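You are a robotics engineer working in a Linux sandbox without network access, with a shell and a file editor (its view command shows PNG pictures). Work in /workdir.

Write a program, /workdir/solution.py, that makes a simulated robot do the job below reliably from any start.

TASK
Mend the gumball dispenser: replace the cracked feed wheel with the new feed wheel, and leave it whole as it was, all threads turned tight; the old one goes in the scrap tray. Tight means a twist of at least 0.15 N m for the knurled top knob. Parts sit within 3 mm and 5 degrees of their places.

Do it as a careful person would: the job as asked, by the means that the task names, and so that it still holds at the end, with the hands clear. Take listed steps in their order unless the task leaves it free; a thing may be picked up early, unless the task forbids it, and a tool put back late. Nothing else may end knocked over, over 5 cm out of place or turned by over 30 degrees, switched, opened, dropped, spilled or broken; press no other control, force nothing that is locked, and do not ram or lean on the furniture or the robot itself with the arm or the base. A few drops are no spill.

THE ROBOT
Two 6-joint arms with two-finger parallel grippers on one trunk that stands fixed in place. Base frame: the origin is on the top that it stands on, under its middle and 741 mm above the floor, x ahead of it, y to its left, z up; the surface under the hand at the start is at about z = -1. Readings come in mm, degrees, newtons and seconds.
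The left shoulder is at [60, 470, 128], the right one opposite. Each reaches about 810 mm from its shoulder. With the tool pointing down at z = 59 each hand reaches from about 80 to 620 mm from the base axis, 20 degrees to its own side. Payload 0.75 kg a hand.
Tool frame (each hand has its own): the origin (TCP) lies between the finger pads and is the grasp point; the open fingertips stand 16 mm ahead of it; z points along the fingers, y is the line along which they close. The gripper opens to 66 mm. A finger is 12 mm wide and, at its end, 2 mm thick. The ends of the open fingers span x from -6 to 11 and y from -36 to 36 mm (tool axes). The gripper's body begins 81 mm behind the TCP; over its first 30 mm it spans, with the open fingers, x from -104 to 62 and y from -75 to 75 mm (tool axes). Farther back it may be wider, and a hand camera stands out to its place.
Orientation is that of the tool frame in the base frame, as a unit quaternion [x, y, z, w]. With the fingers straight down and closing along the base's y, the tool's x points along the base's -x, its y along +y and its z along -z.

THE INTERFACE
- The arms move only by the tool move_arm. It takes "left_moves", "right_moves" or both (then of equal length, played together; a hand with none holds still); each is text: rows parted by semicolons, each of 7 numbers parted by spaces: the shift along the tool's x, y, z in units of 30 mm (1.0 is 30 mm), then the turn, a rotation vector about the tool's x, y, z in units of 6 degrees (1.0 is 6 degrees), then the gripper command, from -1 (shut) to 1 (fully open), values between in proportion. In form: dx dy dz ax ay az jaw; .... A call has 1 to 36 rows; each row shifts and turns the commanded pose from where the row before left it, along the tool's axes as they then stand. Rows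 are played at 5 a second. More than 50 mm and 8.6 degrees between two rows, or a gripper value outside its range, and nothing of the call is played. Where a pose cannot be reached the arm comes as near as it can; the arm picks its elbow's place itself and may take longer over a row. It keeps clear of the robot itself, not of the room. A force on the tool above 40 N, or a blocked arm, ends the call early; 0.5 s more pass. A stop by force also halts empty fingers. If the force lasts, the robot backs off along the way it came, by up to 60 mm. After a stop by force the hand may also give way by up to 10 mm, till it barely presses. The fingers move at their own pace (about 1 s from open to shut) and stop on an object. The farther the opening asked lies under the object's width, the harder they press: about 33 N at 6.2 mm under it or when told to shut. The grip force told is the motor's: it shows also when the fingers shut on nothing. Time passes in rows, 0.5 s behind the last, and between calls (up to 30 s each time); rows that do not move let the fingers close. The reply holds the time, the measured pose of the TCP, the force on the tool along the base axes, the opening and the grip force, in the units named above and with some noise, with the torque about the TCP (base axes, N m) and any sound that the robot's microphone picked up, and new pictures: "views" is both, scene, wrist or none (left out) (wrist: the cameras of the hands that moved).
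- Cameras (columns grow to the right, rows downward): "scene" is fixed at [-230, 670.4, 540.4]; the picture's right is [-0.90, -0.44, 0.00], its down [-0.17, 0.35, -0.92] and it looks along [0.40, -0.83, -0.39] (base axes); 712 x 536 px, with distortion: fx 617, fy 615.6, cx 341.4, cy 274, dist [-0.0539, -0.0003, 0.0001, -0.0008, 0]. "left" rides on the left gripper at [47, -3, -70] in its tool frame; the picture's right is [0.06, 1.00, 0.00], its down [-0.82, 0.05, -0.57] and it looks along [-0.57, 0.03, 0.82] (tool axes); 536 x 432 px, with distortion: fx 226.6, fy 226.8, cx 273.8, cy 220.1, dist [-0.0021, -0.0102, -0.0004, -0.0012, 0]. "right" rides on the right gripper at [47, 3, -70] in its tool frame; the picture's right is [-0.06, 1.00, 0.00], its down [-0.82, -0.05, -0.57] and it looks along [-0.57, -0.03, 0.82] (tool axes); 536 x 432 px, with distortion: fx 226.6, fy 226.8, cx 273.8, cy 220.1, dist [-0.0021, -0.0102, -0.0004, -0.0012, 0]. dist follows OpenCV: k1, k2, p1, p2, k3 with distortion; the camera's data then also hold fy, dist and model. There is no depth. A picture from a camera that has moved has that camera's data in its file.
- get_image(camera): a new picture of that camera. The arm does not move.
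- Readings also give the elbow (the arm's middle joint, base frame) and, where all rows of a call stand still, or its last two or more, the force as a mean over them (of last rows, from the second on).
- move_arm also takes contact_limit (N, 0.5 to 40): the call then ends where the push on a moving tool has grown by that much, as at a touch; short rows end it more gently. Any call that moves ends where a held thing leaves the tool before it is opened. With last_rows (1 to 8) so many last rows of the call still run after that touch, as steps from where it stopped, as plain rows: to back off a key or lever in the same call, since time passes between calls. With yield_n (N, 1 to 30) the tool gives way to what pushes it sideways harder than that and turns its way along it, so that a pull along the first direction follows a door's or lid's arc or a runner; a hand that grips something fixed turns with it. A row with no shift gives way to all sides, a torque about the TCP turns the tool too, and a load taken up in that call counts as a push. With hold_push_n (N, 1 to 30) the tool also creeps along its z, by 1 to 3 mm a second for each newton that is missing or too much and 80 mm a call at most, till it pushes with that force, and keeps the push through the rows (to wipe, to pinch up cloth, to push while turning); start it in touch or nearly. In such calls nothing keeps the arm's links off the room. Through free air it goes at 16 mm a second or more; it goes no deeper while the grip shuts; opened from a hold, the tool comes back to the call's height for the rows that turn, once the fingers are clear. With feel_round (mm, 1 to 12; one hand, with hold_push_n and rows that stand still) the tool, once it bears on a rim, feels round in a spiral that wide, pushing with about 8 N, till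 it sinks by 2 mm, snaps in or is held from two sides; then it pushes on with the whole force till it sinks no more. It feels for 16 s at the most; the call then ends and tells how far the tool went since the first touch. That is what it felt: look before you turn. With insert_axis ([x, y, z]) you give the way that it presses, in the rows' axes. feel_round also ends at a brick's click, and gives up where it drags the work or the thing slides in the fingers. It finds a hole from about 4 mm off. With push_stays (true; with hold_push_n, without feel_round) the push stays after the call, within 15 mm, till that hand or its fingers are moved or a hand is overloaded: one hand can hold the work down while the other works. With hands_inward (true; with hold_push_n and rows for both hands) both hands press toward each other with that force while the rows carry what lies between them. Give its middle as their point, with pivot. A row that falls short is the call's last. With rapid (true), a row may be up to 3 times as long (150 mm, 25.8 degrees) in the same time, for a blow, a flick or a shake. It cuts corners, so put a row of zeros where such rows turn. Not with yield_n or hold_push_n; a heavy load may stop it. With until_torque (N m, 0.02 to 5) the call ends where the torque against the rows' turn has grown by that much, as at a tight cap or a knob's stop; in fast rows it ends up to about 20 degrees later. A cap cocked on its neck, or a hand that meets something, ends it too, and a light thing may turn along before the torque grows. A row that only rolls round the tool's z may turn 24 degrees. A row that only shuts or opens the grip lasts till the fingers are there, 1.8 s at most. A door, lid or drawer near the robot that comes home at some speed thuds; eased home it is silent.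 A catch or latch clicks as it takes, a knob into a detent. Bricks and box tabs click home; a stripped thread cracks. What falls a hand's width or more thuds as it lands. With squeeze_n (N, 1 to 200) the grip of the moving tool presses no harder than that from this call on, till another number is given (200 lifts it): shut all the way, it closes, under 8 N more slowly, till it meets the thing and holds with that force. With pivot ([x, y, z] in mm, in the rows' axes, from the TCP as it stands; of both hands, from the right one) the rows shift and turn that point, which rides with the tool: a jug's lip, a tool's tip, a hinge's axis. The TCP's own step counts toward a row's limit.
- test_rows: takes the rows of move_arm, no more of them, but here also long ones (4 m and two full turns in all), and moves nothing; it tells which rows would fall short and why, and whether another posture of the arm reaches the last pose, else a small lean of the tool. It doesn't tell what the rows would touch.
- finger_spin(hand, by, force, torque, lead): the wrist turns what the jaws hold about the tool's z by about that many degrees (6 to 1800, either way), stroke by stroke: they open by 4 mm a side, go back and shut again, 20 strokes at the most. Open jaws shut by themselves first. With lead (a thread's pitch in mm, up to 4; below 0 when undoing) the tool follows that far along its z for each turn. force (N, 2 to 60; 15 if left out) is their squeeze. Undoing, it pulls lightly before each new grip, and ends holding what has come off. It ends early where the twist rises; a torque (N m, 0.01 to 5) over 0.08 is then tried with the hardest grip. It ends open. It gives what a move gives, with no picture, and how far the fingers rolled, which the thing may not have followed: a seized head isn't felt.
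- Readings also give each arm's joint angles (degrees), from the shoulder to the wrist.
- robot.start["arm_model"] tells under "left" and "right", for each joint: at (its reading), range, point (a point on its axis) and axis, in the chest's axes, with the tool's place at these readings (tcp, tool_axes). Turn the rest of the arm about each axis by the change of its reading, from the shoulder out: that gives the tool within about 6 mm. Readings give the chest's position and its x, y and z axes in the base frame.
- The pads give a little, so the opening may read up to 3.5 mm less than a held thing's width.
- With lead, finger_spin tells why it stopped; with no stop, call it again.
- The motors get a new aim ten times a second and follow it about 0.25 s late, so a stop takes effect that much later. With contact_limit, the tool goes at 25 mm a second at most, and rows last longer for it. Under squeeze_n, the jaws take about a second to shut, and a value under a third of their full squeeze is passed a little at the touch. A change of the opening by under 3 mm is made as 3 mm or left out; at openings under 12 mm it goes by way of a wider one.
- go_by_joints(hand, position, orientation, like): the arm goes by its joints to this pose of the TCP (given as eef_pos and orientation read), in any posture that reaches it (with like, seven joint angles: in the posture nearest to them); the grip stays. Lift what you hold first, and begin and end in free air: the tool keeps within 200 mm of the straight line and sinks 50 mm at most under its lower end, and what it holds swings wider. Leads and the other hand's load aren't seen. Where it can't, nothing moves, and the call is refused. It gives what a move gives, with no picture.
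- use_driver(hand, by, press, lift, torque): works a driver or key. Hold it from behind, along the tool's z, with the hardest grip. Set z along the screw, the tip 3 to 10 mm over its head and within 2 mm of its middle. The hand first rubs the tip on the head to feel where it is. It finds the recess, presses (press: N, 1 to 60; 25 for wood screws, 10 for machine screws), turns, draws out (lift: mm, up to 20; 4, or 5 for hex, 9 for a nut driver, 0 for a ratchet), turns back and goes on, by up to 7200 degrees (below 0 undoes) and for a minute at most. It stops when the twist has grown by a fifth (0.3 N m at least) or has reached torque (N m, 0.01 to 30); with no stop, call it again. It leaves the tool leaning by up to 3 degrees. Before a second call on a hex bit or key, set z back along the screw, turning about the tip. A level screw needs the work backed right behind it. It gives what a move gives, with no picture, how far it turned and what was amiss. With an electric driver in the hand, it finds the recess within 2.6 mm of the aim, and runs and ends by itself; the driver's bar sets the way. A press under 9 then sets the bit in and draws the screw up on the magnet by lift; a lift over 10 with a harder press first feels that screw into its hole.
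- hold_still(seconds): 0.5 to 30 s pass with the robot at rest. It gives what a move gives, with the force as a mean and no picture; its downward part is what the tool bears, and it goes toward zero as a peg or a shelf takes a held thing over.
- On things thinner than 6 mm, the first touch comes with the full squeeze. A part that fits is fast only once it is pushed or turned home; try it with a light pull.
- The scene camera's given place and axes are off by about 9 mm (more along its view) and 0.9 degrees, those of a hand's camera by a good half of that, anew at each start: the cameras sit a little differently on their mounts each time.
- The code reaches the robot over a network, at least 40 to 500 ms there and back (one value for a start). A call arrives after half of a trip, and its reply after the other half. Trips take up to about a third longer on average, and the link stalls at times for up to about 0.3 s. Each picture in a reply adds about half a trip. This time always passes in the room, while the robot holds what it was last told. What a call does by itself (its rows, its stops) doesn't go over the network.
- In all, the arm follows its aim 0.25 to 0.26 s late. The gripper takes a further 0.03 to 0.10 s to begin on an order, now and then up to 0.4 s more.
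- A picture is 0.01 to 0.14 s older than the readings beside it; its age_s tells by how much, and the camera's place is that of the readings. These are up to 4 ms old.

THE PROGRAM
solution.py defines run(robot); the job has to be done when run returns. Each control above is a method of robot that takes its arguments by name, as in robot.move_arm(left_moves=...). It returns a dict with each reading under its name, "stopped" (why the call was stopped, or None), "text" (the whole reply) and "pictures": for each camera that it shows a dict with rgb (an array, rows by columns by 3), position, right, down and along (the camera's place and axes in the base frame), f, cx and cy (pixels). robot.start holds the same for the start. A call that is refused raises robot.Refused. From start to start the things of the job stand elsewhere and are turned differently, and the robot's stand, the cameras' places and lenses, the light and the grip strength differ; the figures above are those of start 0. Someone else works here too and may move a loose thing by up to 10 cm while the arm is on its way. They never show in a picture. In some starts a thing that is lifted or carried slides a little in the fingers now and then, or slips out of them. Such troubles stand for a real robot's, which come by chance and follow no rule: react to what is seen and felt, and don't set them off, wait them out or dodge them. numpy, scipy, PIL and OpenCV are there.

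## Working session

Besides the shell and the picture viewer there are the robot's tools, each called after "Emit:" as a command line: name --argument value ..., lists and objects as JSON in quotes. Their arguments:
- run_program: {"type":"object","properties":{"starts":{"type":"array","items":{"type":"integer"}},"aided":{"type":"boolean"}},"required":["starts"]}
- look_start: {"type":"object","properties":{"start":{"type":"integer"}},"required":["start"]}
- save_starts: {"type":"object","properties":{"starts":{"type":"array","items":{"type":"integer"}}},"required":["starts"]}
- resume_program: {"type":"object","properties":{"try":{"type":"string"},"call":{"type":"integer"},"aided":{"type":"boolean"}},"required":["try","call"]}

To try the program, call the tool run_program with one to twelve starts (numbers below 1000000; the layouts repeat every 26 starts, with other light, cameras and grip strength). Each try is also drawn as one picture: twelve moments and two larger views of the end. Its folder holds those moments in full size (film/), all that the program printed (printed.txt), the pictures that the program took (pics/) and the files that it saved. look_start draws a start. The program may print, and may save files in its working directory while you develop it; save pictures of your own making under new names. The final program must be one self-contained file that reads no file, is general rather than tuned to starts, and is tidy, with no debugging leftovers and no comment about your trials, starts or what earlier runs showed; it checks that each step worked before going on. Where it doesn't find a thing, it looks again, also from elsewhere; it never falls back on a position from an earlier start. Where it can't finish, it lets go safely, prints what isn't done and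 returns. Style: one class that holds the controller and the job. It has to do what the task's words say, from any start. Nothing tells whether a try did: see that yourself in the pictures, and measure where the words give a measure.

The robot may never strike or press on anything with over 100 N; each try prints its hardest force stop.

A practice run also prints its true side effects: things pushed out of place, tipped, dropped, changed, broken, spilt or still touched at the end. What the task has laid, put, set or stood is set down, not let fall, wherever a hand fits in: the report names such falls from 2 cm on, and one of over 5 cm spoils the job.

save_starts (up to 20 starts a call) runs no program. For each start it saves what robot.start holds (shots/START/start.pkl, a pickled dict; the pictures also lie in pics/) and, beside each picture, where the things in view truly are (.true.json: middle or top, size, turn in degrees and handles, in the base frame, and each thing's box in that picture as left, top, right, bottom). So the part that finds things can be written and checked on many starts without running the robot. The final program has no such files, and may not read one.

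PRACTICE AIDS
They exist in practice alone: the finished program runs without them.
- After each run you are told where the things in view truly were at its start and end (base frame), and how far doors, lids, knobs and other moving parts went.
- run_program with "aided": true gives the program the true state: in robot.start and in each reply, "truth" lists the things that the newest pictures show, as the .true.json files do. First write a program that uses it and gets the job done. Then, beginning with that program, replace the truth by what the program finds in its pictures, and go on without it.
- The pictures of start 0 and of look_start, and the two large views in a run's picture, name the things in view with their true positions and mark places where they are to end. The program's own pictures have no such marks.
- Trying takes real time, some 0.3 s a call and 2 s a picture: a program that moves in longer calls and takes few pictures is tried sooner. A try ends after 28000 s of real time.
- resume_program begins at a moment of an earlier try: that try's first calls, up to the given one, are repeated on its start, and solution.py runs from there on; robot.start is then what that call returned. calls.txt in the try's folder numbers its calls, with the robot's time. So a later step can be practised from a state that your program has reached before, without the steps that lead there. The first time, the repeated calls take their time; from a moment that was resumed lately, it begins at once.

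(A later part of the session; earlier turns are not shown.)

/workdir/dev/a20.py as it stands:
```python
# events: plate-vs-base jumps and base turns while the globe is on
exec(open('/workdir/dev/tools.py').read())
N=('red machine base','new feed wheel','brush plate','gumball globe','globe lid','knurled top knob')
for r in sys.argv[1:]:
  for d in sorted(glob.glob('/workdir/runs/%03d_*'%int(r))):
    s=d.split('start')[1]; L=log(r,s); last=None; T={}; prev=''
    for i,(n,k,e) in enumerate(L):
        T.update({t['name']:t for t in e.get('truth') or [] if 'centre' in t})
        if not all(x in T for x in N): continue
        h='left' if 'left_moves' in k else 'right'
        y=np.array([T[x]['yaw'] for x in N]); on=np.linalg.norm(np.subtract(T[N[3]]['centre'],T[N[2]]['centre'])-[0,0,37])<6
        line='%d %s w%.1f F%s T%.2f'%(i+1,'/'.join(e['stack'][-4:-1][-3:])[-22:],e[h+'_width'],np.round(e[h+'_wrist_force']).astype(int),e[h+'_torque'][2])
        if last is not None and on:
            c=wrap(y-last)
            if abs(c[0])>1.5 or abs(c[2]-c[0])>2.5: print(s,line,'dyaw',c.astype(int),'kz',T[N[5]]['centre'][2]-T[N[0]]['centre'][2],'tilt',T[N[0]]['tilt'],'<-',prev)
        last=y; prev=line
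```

```bash
cd /workdir && cat src/8job.py
```

```text
    # ------------------------------------------------------------------------ finding things again

    def looks_of(self, name):
        """The shape that shows where a thing is, and how far that shape lies over the thing's foot."""
        if name == "base" and self.stack:
            shape, height = PARTS[self.stack[-1]].shown_as
            return SHAPES[shape], height * UP
        return SHAPES[PARTS[name].shape if name in PARTS else name], np.zeros(3)

    def room_for(self, name, distance):
        """The cells near a thing's last place where no other loose part could be taken for it."""
        allowed = (apart(PLAN, self.things[name].place) < distance) & (self.wall_gap > 0)
        for other in PARTS.keys() - {name, *self.stack}:
            allowed &= apart(PLAN, self.things[other].place) > PARTS[other].radius * (name in PARTS)
        return allowed

    def locate(self, name, views):
        """Bring a thing's pose up to date; tells whether it is much as it was."""
        thing, (shape, rise) = self.things[name], self.looks_of(name)
        through_glass = self.held and self.held.name == "globe"  # which blurs heights and small marks
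        shape = KNOB_CLOSE_UP if name == "knob" else shape.body() if through_glass else shape
        marked = self.stack[-1] if name == "base" and "new wheel" in self.stack else name  # whose turn it shows
        yaw = self.things[marked].yaw
        found = match(shape, views, thing.place + rise, about_z(yaw), rise=0 if through_glass else 2)
        wanted = FAINT if apart(found.place, thing.place) < 4 else SURE
        if min(found.score, 1.5 * edge_scores(shape, views[-1:], found.place, found.axes)[0]) < wanted:
            found = find(shape, views[-1:], [thing.place[2] + rise[2]], self.room_for(name, 160))
            if found.score < SURE:
                raise Mishap(f"the {name} is not where it was")
        moved = apart(found.place, thing.place)
        turned = wrap(bearing(found.axes[:, 0]) - yaw, shape.period) if shape.period else 0
        self.note(name, found.place - rise)
        self.note(marked, self.things[marked].place, turned)
        if name == "base" and shape.period:
            self.read_housing(views, thing.place)
        return moved < 15 and abs(turned) < 10

    def read_housing(self, views, place):
        """Within a quarter turn, the base's square housing tells its yaw best."""
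        base, shape = self.things["base"], SHAPES["housing"]
        guess = max(about_z(base.yaw + np.arange(-44, 45, 2)), key=lambda axes: edge_scores(shape, views, place, axes))
        found = refine(shape, views, place, guess, [2, 2, 1, 0, 0, 5])
        if found.score > SURE:
            base.yaw = bearing(found.axes[:, 0])

    def search(self, name):
        """Look the whole table over for the tray and for a part, which may also be anywhere down the rod."""
        def seek(method, thing, *where):
            return best_of(method(self.looks_of(thing)[0], views[hand], *where) for hand in HANDS)

        def accept(thing, found):
            period = self.looks_of(thing)[0].period
            self.note(thing, found.place, period and wrap(bearing(found.axes[:, 0]) - self.things[thing].yaw, period))

        for hand in HANDS:
            self.park(hand)
        views = {hand: [self.view_of(hand, shot) for shot in shots] for hand, shots in self.survey().items()}
        tray = seek(find, "tray", [self.table], self.room_for("tray", 200))
        if tray.score > SURE:
            accept("tray", tray)
        seat = self.things["base"].place + PARTS[name].seat * UP
        on_table = seek(find, name, [self.table + TRAY_FLOOR / 2], self.room_for(name, 800))
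        on_rod = seek(match, name, seat + 10 * UP, np.eye(3), 4.5, 16)
        rival = max(on_rod.score, 1.1 * SURE) if on_rod.score > FAINT else 0.9 * SURE
        found = on_table if on_table.score > rival else on_rod
        if found.score < FAINT:
            raise Mishap(f"the {name} is nowhere to be seen")
        seated = found is on_rod and found.place[2] < seat[2] + 4
        self.stack = [part for part in self.stack if part != name] + [name] * bool(seated)
        accept(name, found)

    def look_round(self, hand, name, place, axes):
        """Views of a thing from both sides of a tool pose, where fingers and load hide the least of it."""
        arm, (shape, rise), views = self.arms[hand], self.looks_of(name), [self.look(hand)]
        mount, origin = camera_mount(arm.nominal, arm.calibration), self.things[name].place + rise
        points = origin + outline(shape.body(), place + axes @ mount[0] - origin)[0]
        for side in (-1, 1):
            moves = grid((120, 30), (60, 30), (25, 25), (20, 20)) + [-60, 90 * side, 0, 0]
            places, turned = place + moves[:, :3] @ about_z(bearing(axes[:, 1]) - 90).T, about_z(moves[:, 3]) @ axes
            pixels = project(views[0].picture, ((places + turned @ mount[0])[:, None], turned @ mount[1]), points)
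            detours = np.linalg.norm((moves - [0, 60 * side, 0, 0]) / [60, 60, 60, 20], axis=1)
            costs = (self.strain(hand, self.angles_for(hand, places, turned)) + detours
                     - 12 * sample(views[0].usable, pixels).mean(axis=1))
            if np.isfinite(costs).any():
                self.travel(hand, places[costs.argmin()], turned[costs.argmin()])
                views.append(self.look(hand))
        return views[-2:]

    def holds(self, hand, name):
        return abs(self.reading[hand + "_width"] - PARTS[name].width) < 0.15 * PARTS[name].width

    def gauge(self, hand):
        """Check that the part is still held and measure how it sits in the fingers; false if that doesn't show."""
        held, part, view = self.held, PARTS[self.held.name], self.look(hand, past_load=False)
        if not self.holds(hand, held.name):
            raise Mishap(f"the {held.name} has slipped from the fingers")
        shape, (place, axes), guesses = SHAPES[part.shape], self.pose(hand), []
        shifts = grid((9, 1.5), (0, 1), (9, 1.5)) @ axes.T
        for pitch in range(-15, 16, 5):
            pivoted = axes @ about_y(pitch)
            pose = place + axes @ part.pinch + pivoted @ (held.place - part.pinch), pivoted @ held.axes
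            scores = edge_scores(shape, [view], *pose, shifts) - (np.linalg.norm(shifts, axis=1) + abs(pitch)) / 200
            guesses.append((scores.max(), pose[0] + shifts[scores.argmax()], pose[1]))
        starts = [(place + axes @ held.place, axes @ held.axes), max(guesses, key=lambda guess: guess[0])[1:]]
        found = best_of(refine(shape, [view], *start, [2, 2, 2, 3, 3, 3], play=16) for start in starts)
        if found.score > FAINT:
            held.place, held.axes = (found.place - place) @ axes, axes.T @ found.axes
        return found.score > FAINT

    # ------------------------------------------------------------------------------ handling parts

    def backed_off(self, hand, place, axes, distance):
        place = place - distance * axes[:, 2]
        return place, within_reach(hand, place - self.arms[hand].shift, axes)

    def carrying(self, foot, yaw):
        """The tool's pose at which the held part stands upright at a place."""
        axes = about_z(yaw) @ self.held.axes.T
        return foot - axes @ self.held.place, axes

    def home_yaw(self, name):
        """Wheel and plate line up with the outlet; round parts go back turned as they stood."""
        return self.things["base"].yaw if SHAPES[PARTS[name].shape].period else 0.0

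    def close_in(self, hand, name, grasp):
        """Look at a part on the way to the pose that `grasp` gives for it; false if it has moved."""
        views = []
        self.call_on(hand)
        for go, distance in ((self.travel, HOVER), (self.line, 35)):
            go(hand, *self.backed_off(hand, *grasp(), distance))
            views.append(self.look(hand))
            if not self.locate("base" if name in self.stack else name, views):
                self.line(hand, *self.backed_off(hand, *self.pose(hand), HOVER - distance))
                return False
        self.set_opening(hand, PARTS[name].loose)
        near = self.backed_off(hand, *grasp(), 8)
        self.line(hand, *near, step=5)
        self.settle(hand, *near, level=1.5, height=3)
        self.line(hand, *self.backed_off(hand, *grasp(), 0), step=3, free=False)
        return True

    def draw_back(self, hand, name):
        place, axes = self.pose(hand)
        self.set_opening(hand, PARTS[name].loose)
        self.line(hand, *self.backed_off(hand, place + 4 * UP, axes, 8), step=4, free=False)
        self.line(hand, *self.backed_off(hand, place, axes, HOVER))
        self.set_opening(hand, 66)

    def take(self, hand, name, azimuth, tilt):
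        """Grip a part and lift it clear; false if it has moved."""
        part, thing = PARTS[name], self.things[name]

        def grasp():
            return grasp_pose(part, thing.place, azimuth, tilt)

        if not self.close_in(hand, name, grasp):
            return False
        self.settle(hand, *grasp(), level=0.9, height=1.3)
        place, axes = self.pose(hand)
        if np.linalg.norm(place - grasp()[0]) > 4:
            raise Mishap(f"the fingers did not get to the {name}")
        self.set_opening(hand, part.firm)
        if not self.holds(hand, name):
            raise Mishap(f"the fingers missed the {name}")
        self.held = SimpleNamespace(name=name, place=(thing.place - place) @ axes, axes=axes.T @ about_z(thing.yaw))
        if name in self.stack:
            self.stack.remove(name)
        self.lift(hand)
        if not self.gauge(hand):
            raise Mishap(f"the {name} does not show in the fingers")
        return True

    def lift(self, hand):
        """Raise the held part off the table, or over the rod."""
        place, axes = self.pose(hand)
        foot = place + axes @ self.held.place - self.things["base"].place
        clear = ROD_TIP + ROD_GAP if np.hypot(*foot[:2]) < 50 else 45
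        self.line(hand, place + max(clear - foot[2], 0) * UP, axes, step=4, free=False)

    def let_go(self, hand):
        """Note where the part stands, leave it, and give a view of it."""
        held, (place, axes) = self.held, self.pose(hand)
        thing = self.things[held.name]
        thing.place, thing.yaw = place + axes @ held.place, bearing(axes @ held.axes[:, 0])
        self.held = None
        self.draw_back(hand, held.name)
        return self.look(hand)

    def carry_over(self, hand, name, height, yaw):
        """Look past the held part at a thing, and carry the part over it."""
        for _ in range(3):
            over = self.carrying(self.things[name].place + height * UP, yaw)
            if self.locate(name, self.look_round(hand, name, *over)):
                return self.travel(hand, *self.carrying(self.things[name].place + height * UP, yaw))
        raise Mishap(f"the {name} does not stay in one place")

    def put_down(self, hand, foot, yaw, blind=14):
        """Stand the held part at a place, feeling the way from `blind` over it."""
        name = self.held.name
        self.travel(hand, *self.carrying(foot + 45 * UP, yaw))
        self.gauge(hand)
        place, axes = self.carrying(foot, yaw)
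        self.line(hand, place + blind * UP, axes, step=6)
        self.settle(hand, place + blind * UP, axes, level=2, height=2.5)
        if abs(self.lower(hand, place, axes, 9)) > 9:
            raise Mishap(f"the {name} found no footing")
        view = self.let_go(hand)
        self.locate(name, [view])
        return view

    def put_in_tray(self, hand, yaw):
        thing, tray = self.things[self.held.name], self.things["tray"]
        self.carry_over(hand, "tray", 110, yaw)
        self.locate("tray", [self.put_down(hand, tray.place + TRAY_FLOOR * UP, yaw, blind=32)])
        if apart(thing.place, tray.place) > 40:
            raise Mishap("the cracked wheel is not in the tray")

    def put_on(self, hand, yaw):
        """Lower the held part over the rod to its seat, feeling round for the way in if it is held up."""
        name, part, base = self.held.name, PARTS[self.held.name], self.things["base"]

        def over_seat(height):
            if not self.gauge(hand):
                raise Mishap(f"the {name} does not show in the fingers")
            place, axes = self.carrying(base.place + (part.seat + height) * UP + offset, yaw)
            if 180 - lean(axes) < part.least_tilt - 6:
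                raise Mishap(f"the {name} has swung in the fingers")
            return place, axes

        self.carry_over(hand, "base", ROD_TIP + ROD_GAP, yaw)
        yaw += wrap(self.home_yaw(name) - yaw, part.period)
        for offset in PECKS:
            start = over_seat(part.entry + 10)
            self.line(hand, *start, step=4)
            self.settle(hand, *start, level=0.7, height=2)
            if (all(self.lower(hand, *over_seat(height), 0) <= 0 for height in part.checks)
                    and -6 < self.lower(hand, *over_seat(0), 6) < part.snag / 2):
                break
            self.line(hand, *start, step=4, free=False)
        else:
            raise Mishap(f"the {name} did not go down to its seat")
        self.stack.append(name)
        self.free_thread = 360 * THREAD_TURNS
        self.check_seat(name, self.let_go(hand))

    def check_seat(self, name, view):
        base, (shape, rise) = self.things["base"], self.looks_of("base")
        found = match(shape, [view], base.place + rise, about_z(self.things[name].yaw), rise=6)
        self.note("base", base.place)
        if found.score < SURE or abs(found.place - rise - base.place)[2] > max(PARTS[name].snag / 2, 4):
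            raise Mishap(f"the {name} does not sit in its place")
        if shape.period:
            self.read_turn(name, view)
            if self.skew(name) > 3:
                raise Mishap(f"the {name} is not in line with the outlet")

    def read_turn(self, name, view):
        """A seated wheel or plate has play round the rod, so its own outline tells its turn best."""
        thing = self.things[name]
        found = match(SHAPES[PARTS[name].shape], [view], thing.place, about_z(thing.yaw))
        if found.score < FAINT:
            raise Mishap(f"the {name} does not show in its seat")
        thing.yaw = bearing(found.axes[:, 0])
        self.read_housing([view], found.place - PARTS[name].seat * UP)

    def skew(self, name):
        return abs(wrap(self.things[name].yaw - self.home_yaw(name), PARTS[name].period))

    def look_in(self):
        """See the plate through the glass, from a side where the collar doesn't hide its window."""
        hand, plate = self.worker, self.things["plate"]
        places, axes = plate.place + 80 * UP - 100 * heading(AZIMUTHS), tool_axes(AZIMUTHS, 0)
        costs = self.strain(hand, self.angles_for(hand, places, axes)) + 6 * (abs(wrap(AZIMUTHS - plate.yaw)) > 130)
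        self.travel(hand, places[costs.argmin()], axes[costs.argmin()])
        self.read_turn("plate", self.look(hand))

    def bring(self, name, target):
        """Bring a part "aside", to the "tray" or to its "seat"."""
        for _ in range(6):
            move = self.plan(name, target)
            if not self.take(move.hand, name, move.azimuth, move.tilt):
                continue
            if move.target == "seat":
                self.put_on(move.hand, move.yaw)
            elif move.target == "tray":
                self.put_in_tray(move.hand, move.yaw)
            else:
                self.put_down(move.hand, move.place, move.yaw)
            if move.target == target:
                return
        raise Mishap(f"the {name} does not stay in one place")

    # ------------------------------------------------------------------------------------ the knob

    def knob_pose(self, hand, roll=0):
        place = self.things["base"].place + KNOB_GRIP * UP
        return self.backed_off(hand, place, tool_axes(bearing(place - SHOULDER[hand]), 0, roll), 0)

    def go_to_knob(self):
        """Set the nearer hand on the knob; gives it and the ends of the stroke that its wrist has room for."""
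        hand = min(HANDS, key=lambda each: apart(self.things["base"].place, SHOULDER[each]))
        if not any(self.close_in(hand, "knob", lambda: self.knob_pose(hand)) for _ in range(3)):
            raise Mishap("the dispenser does not stay in one place")
        ends = []
        for way in (-1, 1):
            rolls = way * np.arange(0, 151, 10)
            postures = np.array([self.angles_for(hand, *self.knob_pose(hand, roll)) for roll in rolls])
            clear = self.clearance(hand, postures, self.things["base"].place) > 10
            ends.append(rolls[np.logical_and.accumulate(clear[1:]).sum()])
        if ends[1] - ends[0] < 60:
            raise Mishap("the hand has no room to turn the knob")
        return hand, *ends

    def grip_knob(self, hand, roll):
        self.roll(hand, roll)
        self.settle(hand, *self.knob_pose(hand, roll), level=0.9, height=2)
        self.set_opening(hand, PARTS["knob"].firm)
        if not self.holds(hand, "knob"):
            raise Mishap("the fingers missed the knob")
        self.press(hand, KNOB_PUSH)

    def release_knob(self, hand):
        self.press(hand, 0)
        self.set_opening(hand, PARTS["knob"].loose)

    def leave_knob(self, hand):
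        """Draw back and give the gap that shows between knob and lid."""
        self.roll(hand, 0)
        self.draw_back(hand, "knob")
        views = self.look_round(hand, "base", *self.pose(hand))
        self.locate("base", views)
        home = self.things["knob"].place - THREAD_TURNS * THREAD_PITCH * UP
        found = match(SHAPES["knob"], views, home + 3 * UP, np.eye(3), reach=0, rise=6)
        if found.score < SURE:
            raise Mishap("the knob does not show on the rod")
        return found.place[2] - home[2]

    def unscrew(self):
        if "knob" not in self.stack:
            return
        hand, low, high = self.go_to_knob()
        for _ in range(0, int(360 * (THREAD_TURNS + 0.5)), high - low):
            self.grip_knob(hand, high)
            self.roll(hand, low, step=15)
            self.release_knob(hand)
        if self.leave_knob(hand) < (THREAD_TURNS - 1.5) * THREAD_PITCH:
            raise Mishap("the knob has not come off its thread")

    def wind(self, hand, angle, end):
        """One stroke that does the knob up, in short steps toward the thread's end; true when it is tight."""
        twists = [TIGHT]
        while angle < end:
            step = min(max(self.free_thread - 40, 3 if twists[-1] > SNUG else 10), end - angle)
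            angle, self.free_thread = angle + step, self.free_thread - step
            twists.append(self.roll(hand, angle))
            if min(twists[-2:]) > WELL_TIGHT or np.greater(twists, TIGHT).sum() >= 8:
                return True
        return False

    def tighten(self):
        if "knob" not in self.stack:
            self.bring("knob", "seat")
        hand, low, high = self.go_to_knob()
        for _ in range(0, 360 * (THREAD_TURNS + 2), high - low):
            self.grip_knob(hand, low)
            tight = self.wind(hand, low, high)
            self.release_knob(hand)
            if tight:
                break
        if self.leave_knob(hand) > 2 or not tight:
            raise Mishap("the knob is not tight on the lid")

    # ------------------------------------------------------------------------------------- the job

    def get_clear(self, name):
        """After a mishap: stand a part that is still held on the table, and free the working hand."""
        hand = self.worker
        self.anchor(hand)
        if self.held and self.holds(hand, name):
            self.lift(hand)
            spots, crowding = self.free_spots(name)
            feet = spots[:, None]
            costs = self.strain(hand, self.angles_for(hand, *self.carrying(feet, AZIMUTHS)), feet) + crowding[:, None]
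            if not np.isfinite(costs).any():
                raise Mishap(f"there is no room for the {name}")
            spot, yaw = np.unravel_index(costs.argmin(), costs.shape)
            self.put_down(hand, spots[spot], AZIMUTHS[yaw])
        self.held = None
        if self.clearance(hand, self.joints(hand)) < 10:
            self.draw_back(hand, name)
        self.set_opening(hand, 66)

    def attempt(self, name, step):
        """Do a step with a part; after a mishap, get clear, look for the part and try again."""
        for tried in range(TRIES):
            try:
                if tried and name:
                    self.search(name)
                step()
                return True
            except (Mishap, ValueError) as mishap:
                print(f"Trouble: {mishap}.")
            for _ in range(TRIES * bool(self.worker)):
                with suppress(Mishap):
                    self.get_clear(name)
                    break
            if self.held:
                break
        return False

    def work_through(self, steps):
        """Do steps in their order; gives the words for those that aren't done."""
        return [step[0] for step in itertools.dropwhile(lambda step: self.attempt(*step[1:]), steps)]

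    def mend(self):
        def carry(words, name, target):
            return words.format(name), name, lambda: self.bring(name, target)

        opening = [("unscrew the knob", "knob", self.unscrew),
                   *(carry("take the {} off", name, "aside") for name in ("knob", "lid", "globe", "plate"))]
        closing = [*(carry("fit the {}", name, "seat") for name in ("new wheel", "plate", "globe", "lid", "knob")),
                   ("tighten the knob", "knob", self.tighten), ("check the plate", "knob", self.look_in)]
        undone = self.work_through([("find the things on the table", None, self.take_stock), *opening,
                                    carry("put the {} in the scrap tray", "cracked wheel", "tray"), *closing])
        for limit in (3.5, 3.5, 4, 5):
            if not undone and self.skew("plate") > limit:
                print("Trouble: the plate has turned under the globe.")
                undone = self.work_through(opening + closing) if limit < 5 else ["line the plate up"]
        if self.worker:
            with suppress(Mishap):
                self.park(self.worker)
        print(f"Not done: {'; '.join(undone)}." if undone else "The dispenser is mended.")


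def run(robot):
    GumballRepair(robot).mend()
```

```bash
cd /workdir && python3 dev/sum.py 30; python3 dev/a20.py 30; ls
```

```text
104 t1221 n693 wheel-2 plate+0 gap 6.27 1.06 | 5 5 8 4 2 2 3 4 4 6 6 -1 5 17 3 23 31 34
     MOVED 181 gumball globe [163. -12. 273.] [163. -13. 289.] 0
     MOVED 285 new feed wheel [ 148. -211.    6.] [ 130. -265.    6.] 0
161 t1242 n651 wheel-1 plate+1 gap 6.34 0.42 | -46 4 7 -3 7 4 -2 5 10 5 25 28
216 t2315 n1239 wheel-3 plate-1 gap 6.39 0.45 6.43 0.23 | -62 7 6 1 3 5 5 3 4 2 17 23 24 29 30 -52 6 1 7 3 5 0 4 4 15 21 24 27 29
     [951] ..XX put_on Mishap('the plate is not in line with the outlet')
     [953] SEARCH plate
245 t1323 n481 wheel-34 plate+39 gap 6.41 |
     [203] ...XX play Mishap('the arm stopped short: stopped in row 8 (left hand): the held thing left the tool; the commanded pose is 
     [209] SEARCH plate
     [261] .XX bring Mishap('the plate does not stay in one place')
     [263] SEARCH plate
     [315] .XX bring Mishap('the plate does not stay in one place')
     [317] SEARCH plate
     [369] .XX bring Mishap('the plate does not stay in one place')
     [371] SEARCH plate
     [423] .XX bring Mishap('the plate does not stay in one place')
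     [425] SEARCH plate
     [477] .XX bring Mishap('the plate does not stay in one place')
300 t1149 n641 wheel+0 plate+0 gap 6.03 0.90 |  4 3 7 5 3 4 0 7 5 4 5 15 24 25 24 27 26
433 t1334 n676 wheel-1 plate+0 gap 5.81 -0.49 | 4 5 2 5 0 2 0 1 4 0 2 3 2 22 22 23 28 28
216 516 lower/line/play w28.1 F[ 6 13  9] T0.04 dyaw [ 0 -2 10  0  0  0] kz 121.0 tilt 0 <- 515 lower/line/play w28.1 F[ 4 14  6] T0.02
cache
dev
final_a.py
pics
runs
shots
solution.py
src
src_014
src_023
start0
stock
summ.py
```

```bash
cd /workdir && cat src/7room.py
```

```text
    def take_stock(self):
        """Calibrate both hands, and find the dispenser, the new wheel, the tray and the bare table."""
        def views(hand):
            return [self.view_of(hand, shot) for shot in shots[hand]]

        def seek(shape, heights, allowed):
            found = {hand: find(SHAPES[shape], views(hand), heights, allowed) for hand in HANDS}
            best = best_of(found.values())
            if best.score < SURE:
                raise Mishap(f"the {shape} was not found")
            return {hand: found[hand] for hand in sorted(HANDS, key=lambda hand: -found[hand].score)
                    if apart(found[hand].place, best.place) < 45}

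        def aligned(found):
            hand, best = next(iter(found.items()))
            arm = self.arms[hand]
            return SimpleNamespace(place=swung(hand, best.place, waists[hand]) + arm.shift,
                                   yaw=bearing(best.axes[:, 0]) + waists[hand])

        shots = self.survey()
        for hand in HANDS:
            self.calibrate_hand(hand, shots[hand])
        rise = PARTS["lid"].seat * UP
        tops = seek("top", rise[2] + np.arange(-15, 16, 6), apart(PLAN, [150, 0]) < 450)
        base = next(iter(tops.values())).place - rise
        wheels, trays = (seek(shape, [base[2]], apart(PLAN, base) > 80) for shape in ("wheel", "tray"))
        waists = self.align_hands([found for found in (tops, tops, wheels, trays) if len(found) == 2])
        self.things = {name: SimpleNamespace(yaw=0.0) for name in ["base", *self.stack]}
        self.things.update({"new wheel": aligned(wheels), "tray": aligned(trays)})
        self.note("base", aligned(tops).place - rise)
        self.table = self.things["base"].place[2]
        self.map_table(*(bare_table(views(hand), self.table) for hand in HANDS))

    def align_hands(self, sightings):
        """Turn and shift each arm's frame so that both see things at the same places; gives the turns."""
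        def misses(changes):
            left, right = ([swung(hand, found[hand].place, change[0]) + change[1:] for found in sightings]
                           for hand, change in zip(HANDS, changes.reshape(2, 4)))
            return np.r_[np.subtract(left, right).ravel() / 2, changes / np.tile([1, 3, 3, 3], 2)]

        miss, jacobian = slopes(misses, np.zeros(8))
        changes = -np.linalg.lstsq(jacobian, miss, rcond=None)[0].reshape(2, 4)
        for hand, change in zip(HANDS, changes):
            arm = self.arms[hand]
            arm.calibration[0] += change[0]
            arm.goal, arm.shift = arm.goal + [change[0], 0, 0, 0, 0, 0], change[1:]
        return dict(zip(HANDS, changes[:, 0]))

    def note(self, name, place, turned=0):
        """Note where a thing is now; the parts on the base go with it."""
        self.things[name].place = place
        self.things[name].yaw += turned
        if name == "base":
            for part in self.stack:
                self.note(part, place + PARTS[part].seat * UP, turned)

    # ------------------------------------------------------------------------------ keeping clear

    def map_table(self, left, right):
        """Near a wall only the hand of that side is trusted, as the other one sees in under it."""
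        def distance_to(cells):
            return CELL * ndimage.distance_transform_edt(~cells)

        def wide_parts(cells, radius, growth):
            return distance_to(distance_to(~cells) > radius) <= radius + growth

        def walls_round(bare):
            unknown = ~wide_parts(bare, 22, 0) & (PLAN[..., 0] > 185)  # ahead of the arms' base plates
            for x, y, radius, _ in self.blocks():
                unknown &= apart(PLAN, [x, y]) > radius + 25
            return wide_parts(unknown, 20, 12)

        bare = np.where(PLAN[..., 1] > 0, left, right) | (left | right) & (distance_to(walls_round(left | right)) > 140)
        walls = walls_round(bare)
        self.floor_gap = distance_to(~wide_parts(np.pad(bare[1:-1, 1:-1], 1), 22, -8))
        self.wall_gap = distance_to(walls) - distance_to(~walls)

    def blocks(self):
        """Upright cylinders that cover the known things: x, y, radius, height."""
        sizes = {"base": [(74, 88), (44, 103), (4, ROD_TIP)], "tray": [(92, 28)]}
        for name, part in PARTS.items():
            if not (self.held and self.held.name == name):
                sizes[name] = [(part.radius, part.height + self.things[name].place[2] - self.table)]
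        return ROBOT_BLOCKS + [(*self.things[name].place[:2], *size) for name in sizes for size in sizes[name]]

    def clearance(self, hand, q, at_work=None):
        """The gap round the arm and its load, for any array of joint angles.

        The table and what stands at the place `at_work` don't count when that is given.
        """
        elbow, wrist, place, axes = arm_points(hand, q)
        probes = [(place + axes @ point, radius, radius) for *point, radius in HAND_BALLS]
        probes += [(wrist + share * (elbow - wrist), 36, 36) for share in (0, 0.2, 0.4, 0.7)]
        if self.held:
            probes.append((place + axes @ self.held.place, PARTS[self.held.name].radius, 0))
        blocks, gaps = np.array(self.blocks()), []
        ignored = 0 if at_work is None else 1000 * (apart(at_work[..., None, :], blocks) < 10)
        for point, radius, depth in probes:
            point = point + self.arms[hand].shift
            height = point[..., 2:] - depth - self.table
            sideways = apart(point[..., None, :], blocks) - blocks[:, 2] - radius
            gaps.append((np.maximum(sideways, height - blocks[:, 3]) + ignored).min(axis=-1))
            to_wall = on_plan(self.wall_gap, point - WALL_LEAN * np.minimum(height, WALL_HEIGHT))
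            gaps.append(np.maximum(to_wall - radius, height[..., 0] - WALL_HEIGHT))
            gaps.append(apart(point, MAST_LEAN * np.maximum(point[..., 2:] - 100, 0)) - MAST_RADIUS - radius)
            if at_work is None:
                gaps.append(height[..., 0])
        return np.min(gaps, axis=0)

    def strain(self, hand, q, at_work=None):
        """How awkward or cramped postures are; infinite where they can't be taken."""
        margin = joint_margin(q)
        able, gap = margin > 1, np.zeros(margin.shape)
        work = None if at_work is None else np.broadcast_to(at_work, q.shape[:-1] + (3,))[able]
        gap[able] = self.clearance(hand, q[able], work)
        reach = apart(forward(hand, q)[0], SHOULDER[hand])
        cost = (8 / np.maximum(margin, 1) + (reach / 430) ** 3 + np.exp((42 - q[..., 2]) / 8) + (q[..., 3] / 65) ** 2
                + np.exp((25 - gap) / 10))
        return np.where(gap > 0, cost, np.inf)

    def travel(self, hand, place, axes):
        """Go to a pose by the clearest of several ways: up, across and down."""
        def rise(q, level):
            at, turned = forward(hand, q)
            path = np.vstack([q, line_path(hand, q, at + max(self.table + level - at[2], 0) * UP, turned, 16)])
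            return path[np.logical_and.accumulate(joint_margin(path) >= min(joint_margin(q), 0))]

        goal, ways = self.angles_for(hand, place, axes), []
        for level in (0, 120, 180, 240, 290, 330, 370, 410, 440):
            up, down = rise(self.arms[hand].goal, level), rise(goal, level)
            drawn_in = [inverse(hand, SHOULDER[hand] * [1, 1, 0] + 230 * heading(q[0]) + max(level, 120) * UP,
                                tool_axes(q[0], 15, q[5])) for q in np.linspace(up[-1], down[-1], 3)]
            for by_way_of in ([], *([stop] for stop in drawn_in), drawn_in[::2]):
                stops = [up[-1], *by_way_of, down[-1]]
                across = [swing_path(hand, a, b) for a, b in zip(stops, stops[1:])]
                path = np.vstack([up[1:], *across, down[::-1], goal, goal])
                gaps = self.clearance(hand, path)
                ways.append((np.exp((30 - gaps) / 8).sum() + 0.3 * len(path), gaps, path))
        _, gaps, path = min(ways, key=lambda way: way[0])
        if joint_margin(goal) < -1 or gaps.min() < min(gaps[0], gaps[-1], 5) - 5:
            raise Mishap("there is no clear way for the arm")
        self.play({hand: path})

    def park(self, hand):
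        place, axes = survey_pose(hand, *SURVEY[0])
        if np.linalg.norm(self.pose(hand)[0] - place) > 30:
            self.travel(hand, place, axes)

    def call_on(self, hand):
        """Only one arm works at a time; the other waits at its side of the table."""
        self.park(HANDS[1 - HANDS.index(hand)])
        self.anchor(hand)
        self.worker = hand

    # ---------------------------------------------------------------------------------- planning

    def free_spots(self, name):
        """Places on the table for a part, and how much it would be in the way at each."""
        part, spots = PARTS[name], PLAN[::14, ::14].reshape(-1, 3) + self.table * UP
        blocks = np.array(self.blocks())
        gaps = apart(spots[:, None], blocks) - blocks[:, 2] - part.radius
        room = on_plan(self.floor_gap, spots) - part.radius
        costs = (np.exp(-gaps / 55) @ (1 + (part.height + np.minimum(blocks[:, 3], 110)) / 35)
                 + 6 * np.exp(-room / 25) + 5 * np.exp((part.radius - on_plan(self.wall_gap, spots)) / 50))
        free = (room > 20) & (gaps.min(axis=1) > 25)
        return spots[free], costs[free]

    def grasp_costs(self, part, feet, grips, turned=0):
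        """The strain of holding and lifting a part, by place, grip (hand and tilt) and azimuth."""
        feet, costs = np.reshape(feet, (-1, 1, 3)), []
        on_rod = apart(feet, self.things["base"].place) < 10
        lift = np.where(on_rod, ROD_TIP + ROD_GAP - part.seat, 45)[..., None] * UP
        for hand, tilt in grips:
            place, axes = grasp_pose(part, feet, AZIMUTHS + turned, tilt)
            cost = self.strain(hand, self.angles_for(hand, np.array([place, place + lift]), axes), feet).max(axis=0)
            hovering = self.angles_for(hand, place - HOVER * axes[..., 2], axes)
            cost += np.exp((15 - self.clearance(hand, hovering, feet)) / 6)
            barred = on_rod & (tilt < part.least_tilt) | (SIDE[hand] * feet[..., 1] < -220)
            costs.append(np.where(barred, np.inf, cost + 0.25 * part.tilts.index(tilt)))
        return np.stack(costs, axis=1).astype(np.float32)

    def plan(self, name, target):
        """The next carry that brings a part "aside", to the "tray" or to its "seat", maybe by way of the table."""
        part, thing = PARTS[name], self.things[name]
        grips = list(itertools.product(HANDS, part.tilts))
        spots, crowding = self.free_spots(name)
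        here, there = self.grasp_costs(part, thing.place, grips), self.grasp_costs(part, spots, grips)
        costs, turned = carry_costs(here, there) + crowding[:, None, None, None], 0
        costs += (abs(wrap(AZIMUTHS)) / 400 + apart(spots, thing.place)[:, None] / 500)[..., None, None]
        if target != "aside":
            goal, period = self.things["tray"].place + TRAY_FLOOR * UP, 10
            if target == "seat":
                goal, period = self.things["base"].place + part.seat * UP, part.period
                turned = self.home_yaw(name) - thing.yaw
            at_goal = self.grasp_costs(part, goal, grips, turned)
            if name == "plate":  # its turn shows best when the collar doesn't hide its window
                at_goal += 4 * (abs(wrap(AZIMUTHS - thing.yaw)) > 145)
            onward = carry_costs(there, at_goal).min(axis=(-2, -1))
            fitting = np.where((AZIMUTHS[:, None] + AZIMUTHS) % period == 0, 0, np.inf)
            costs += (onward[:, None] + fitting).min(axis=-1)[..., None, None]
            direct = carry_costs(here, at_goal) + fitting[0, :, None, None]
            if direct.min() <= costs.min():
                costs, spots = direct, [goal]
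            else:
                target, turned = "aside", 0
        if not np.isfinite(costs).any():
            raise Mishap(f"neither hand can carry the {name}")
        spot, steps, grip, azimuth = np.unravel_index(costs.argmin(), costs.shape)
        return SimpleNamespace(hand=grips[grip][0], tilt=grips[grip][1], azimuth=AZIMUTHS[azimuth], target=target,
                               place=spots[spot], yaw=thing.yaw + turned + AZIMUTHS[steps], cost=costs.min())
```

```bash
cd /workdir && cat src/4parts.py
```

```text
# ----------------------------------------------------------------------------------- the parts


def tube(inner, outer, low, high):
    return [(inner, low), (outer, low), (outer, high), (inner, high)]


LID_BODY = [(0, 0), (40.4, 0), (40.4, 8), (28, 14), (13, 18), (13, 30), (0, 30)]
KNOB_BODY = [(0, 0), (12, 0), (14, 2), (14, 14), (11, 17.7), (0, 18)]
BASE_BODY = [tube(0, 43, 60, 88), tube(41, 43, 88, 102), tube(0, 3, 88, 228)]
ROD = [(3, 122, 170), (3, 170, 216)]
POCKETS, BRISTLES = (0, 120, 240), np.arange(-2, 3) * 3.75
SHAPES = {
    "top": Shape(solid(LID_BODY, np.add(KNOB_BODY, [0, 30])), [(40.45, 8.1), (40.3, 0), (14, 44.1), (11, 47.7)],
                 [(13, 18, 30)]),
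    "capped lid": Shape(solid(LID_BODY, tube(0, 15, 30, 54)), [(40.45, 8.1), (40.3, 0), (13, 18.2)], [(13, 18, 30)]),
    "lid": Shape(solid(LID_BODY), [(40.45, 8.1), (40.3, 0), (13, 18.2), (13, 30)], [(13, 18, 30)]),
    "knob": Shape(solid(KNOB_BODY), [(13.95, 13.9), (11.05, 17.6), (13.95, 2)], [(13.95, 2, 14)]),
    "globe": Shape(solid(), [(36.3, 108), (32.8, 108), (44.8, 0), (48.7, 0)], ball=(60.9, 52.2, 22, 88),
                   openings=[(32.8, 108), (44.8, 0)]),
    "seated globe": Shape(solid(tube(0, 43, 0, 8), tube(41, 43, 0, 14), tube(0, 15, 0, 30), tube(0, 3, 0, 140)),
                          [(36.3, 108), (32.8, 108), (41, 14)], [(3, 34, 82), (3, 82, 128)], ball=(60.9, 52.2, 30, 88)),
    "plate": Shape(solid(tube(0, 38.7, 0, 2), tube(0, 14.9, 0, 18)),
                   [(38.72, 2.1), (38.72, 0), (14.9, 2.1), (14.9, 18), (11.17, 18)], [(14.9, 2, 18)],
                   [(26.4, 180, 9.47, 2.1)], [(1.1, 17.5, 35.5, y, 3.2) for y in BRISTLES], period=360),
    "wheel": Shape(solid(tube(0, 38.66, 1, 8), tube(0, 9.9, 0, 30)),
                   [(38.66, 8), (38.66, 1), (9.9, 8), (9.9, 29.9), (3.8, 29.9)], [(9.9, 8, 30)],
                   [(24.4, angle, 11.44, 8) for angle in POCKETS], period=120),
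    "base": Shape(solid(*BASE_BODY), [(42.5, 102.5), (41, 102), (41, 88), (43.4, 88.8)], ROD,
                  [(25, -1.4, 11.68, 88.2)], period=360),
    "base with wheel": Shape(solid(*BASE_BODY, tube(0, 38.66, 88, 96), tube(0, 9.9, 88, 118)),
                             [(42.5, 102.5), (41, 102), (38.66, 96), (9.9, 117.9), (43.4, 88.8)],
                             ROD + [(9.9, 96, 118)], [(24.4, angle, 11.44, 96) for angle in POCKETS], period=120),
    "base with plate": Shape(solid(*BASE_BODY, tube(0, 38.7, 88, 98), tube(0, 14.9, 88, 114), tube(0, 9.9, 88, 118)),
                             [(42.5, 102.5), (41, 102), (38.72, 98.1), (14.9, 114), (43.4, 88.8)],
                             ROD + [(14.9, 98, 114)], [(26.4, 180, 9.47, 98.1)],
                             [(1.1, 17.5, 35.5, y, 99.2) for y in BRISTLES], period=360),
    "housing": Shape(solid(tube(0, 50, 4, 87), tube(0, 44, 87, 102)), [(24.7, 88), (29.5, 1)], sides=(26, 26)),
    "tray": Shape(solid(), [(14.7, 28)], sides=(60, 45), period=180),
}
# From close by the knob's flanks mirror the table, so the edge of its top has to count for more.
KNOB_CLOSE_UP = replace(SHAPES["knob"], rings=SHAPES["knob"].rings + 2 * [(11.05, 17.6)])


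@dataclass
class Part:
    """How a part sits on the dispenser and how it is held. Heights count from its foot."""
    shape: str
    radius: float
    height: float
    seat: float  # height of its foot over the table when it is in place
    entry: float  # how far over the seat it has to find its way in
    snag: float  # the least height over the seat at which it can be held up
    shown_as: tuple  # the dispenser's look while this is the top part, and that shape's height
    period: int  # the turn after which it fits again
    tilts: tuple  # tilts of the tool that hold it well
    least_tilt: int  # the tilt at which the gripper clears the rod
    floor: float  # height of the fingertips
    pinch: tuple  # the point of the tool that lies on its axis
    width: float  # the opening that holds it
    loose: float  # the opening that lets go
    checks: tuple = ()  # heights over the seat at which it is gauged again, as the rod may twist it in the fingers
    firm: float = 0  # the opening to ask for; the globe is held by spreading the fingers in its neck


WHEEL = Part("wheel", radius=39, height=30, seat=88, entry=141, snag=14, shown_as=("base with wheel", 0), period=120,
             tilts=(40, 35, 45, 15, 0, -15), least_tilt=35, floor=13.5, pinch=(3, 0, 9), width=18.5, loose=34,
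             checks=(115, 20))
PARTS = {
    "cracked wheel": WHEEL,
    "new wheel": WHEEL,
    "plate": Part("plate", radius=39, height=18, seat=96, entry=22, snag=6, shown_as=("base with plate", 0),
                  period=360, tilts=(40, 35, 45, 15, 0), least_tilt=35, floor=7.5, pinch=(3, 0, 9), width=28.7,
                  loose=42),
    "globe": Part("globe", radius=62, height=108, seat=88, entry=15, snag=14, shown_as=("seated globe", 88),
                  period=360, tilts=(20, 10, 30), least_tilt=10, floor=93, pinch=(3.3, 0, 3), width=48.3, loose=36,
                  firm=66),
    "lid": Part("lid", radius=41, height=30, seat=190, entry=39, snag=6, shown_as=("lid", 190), period=360,
                tilts=(10, 20, 0, 30), least_tilt=0, floor=20.5, pinch=(3, 0, 11), width=24.8, loose=42,
                checks=(12,)),
    "knob": Part("knob", radius=15, height=18, seat=225.5, entry=4, snag=4, shown_as=("capped lid", 190), period=10,
                 tilts=(0, 10, 20, 30), least_tilt=0, floor=3, pinch=(2, 0, 9), width=27.4, loose=42),
}
ROD_TIP, ROD_GAP = 229, 16  # height of the rod, and the room that a carried part keeps over it
THREAD_TURNS, THREAD_PITCH = 6, 1
KNOB_GRIP, KNOB_PUSH = 237, 10  # height of the TCP on the knob, and the push (N) that keeps the base from turning
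# Twists in N m, with the wrist's friction in them: the knob bears on the lid, is tight, is tight with a margin.
SNUG, TIGHT, WELL_TIGHT = 0.1, 0.21, 0.26
TRAY_FLOOR = 4
AZIMUTHS = np.arange(0, 360, 10)


def grasp_pose(part, foot, azimuth, tilt):
    """The tool's pose that holds a part standing at `foot`."""
    plain = tool_axes(0, tilt)
    lowest = min(plain[2] @ corner for corner in ([-6, 0, 16], [11, 0, 16]))
    return foot + (part.floor - lowest) * UP - (plain[0] @ part.pinch) * heading(azimuth), tool_axes(azimuth, tilt)


def carry_costs(start, end):
    """From costs by grip and azimuth at both ends, those by turn on the way, grip and first azimuth."""
    return np.stack([start + np.roll(end, -steps, axis=-1) for steps in range(len(AZIMUTHS))], axis=-3)
```

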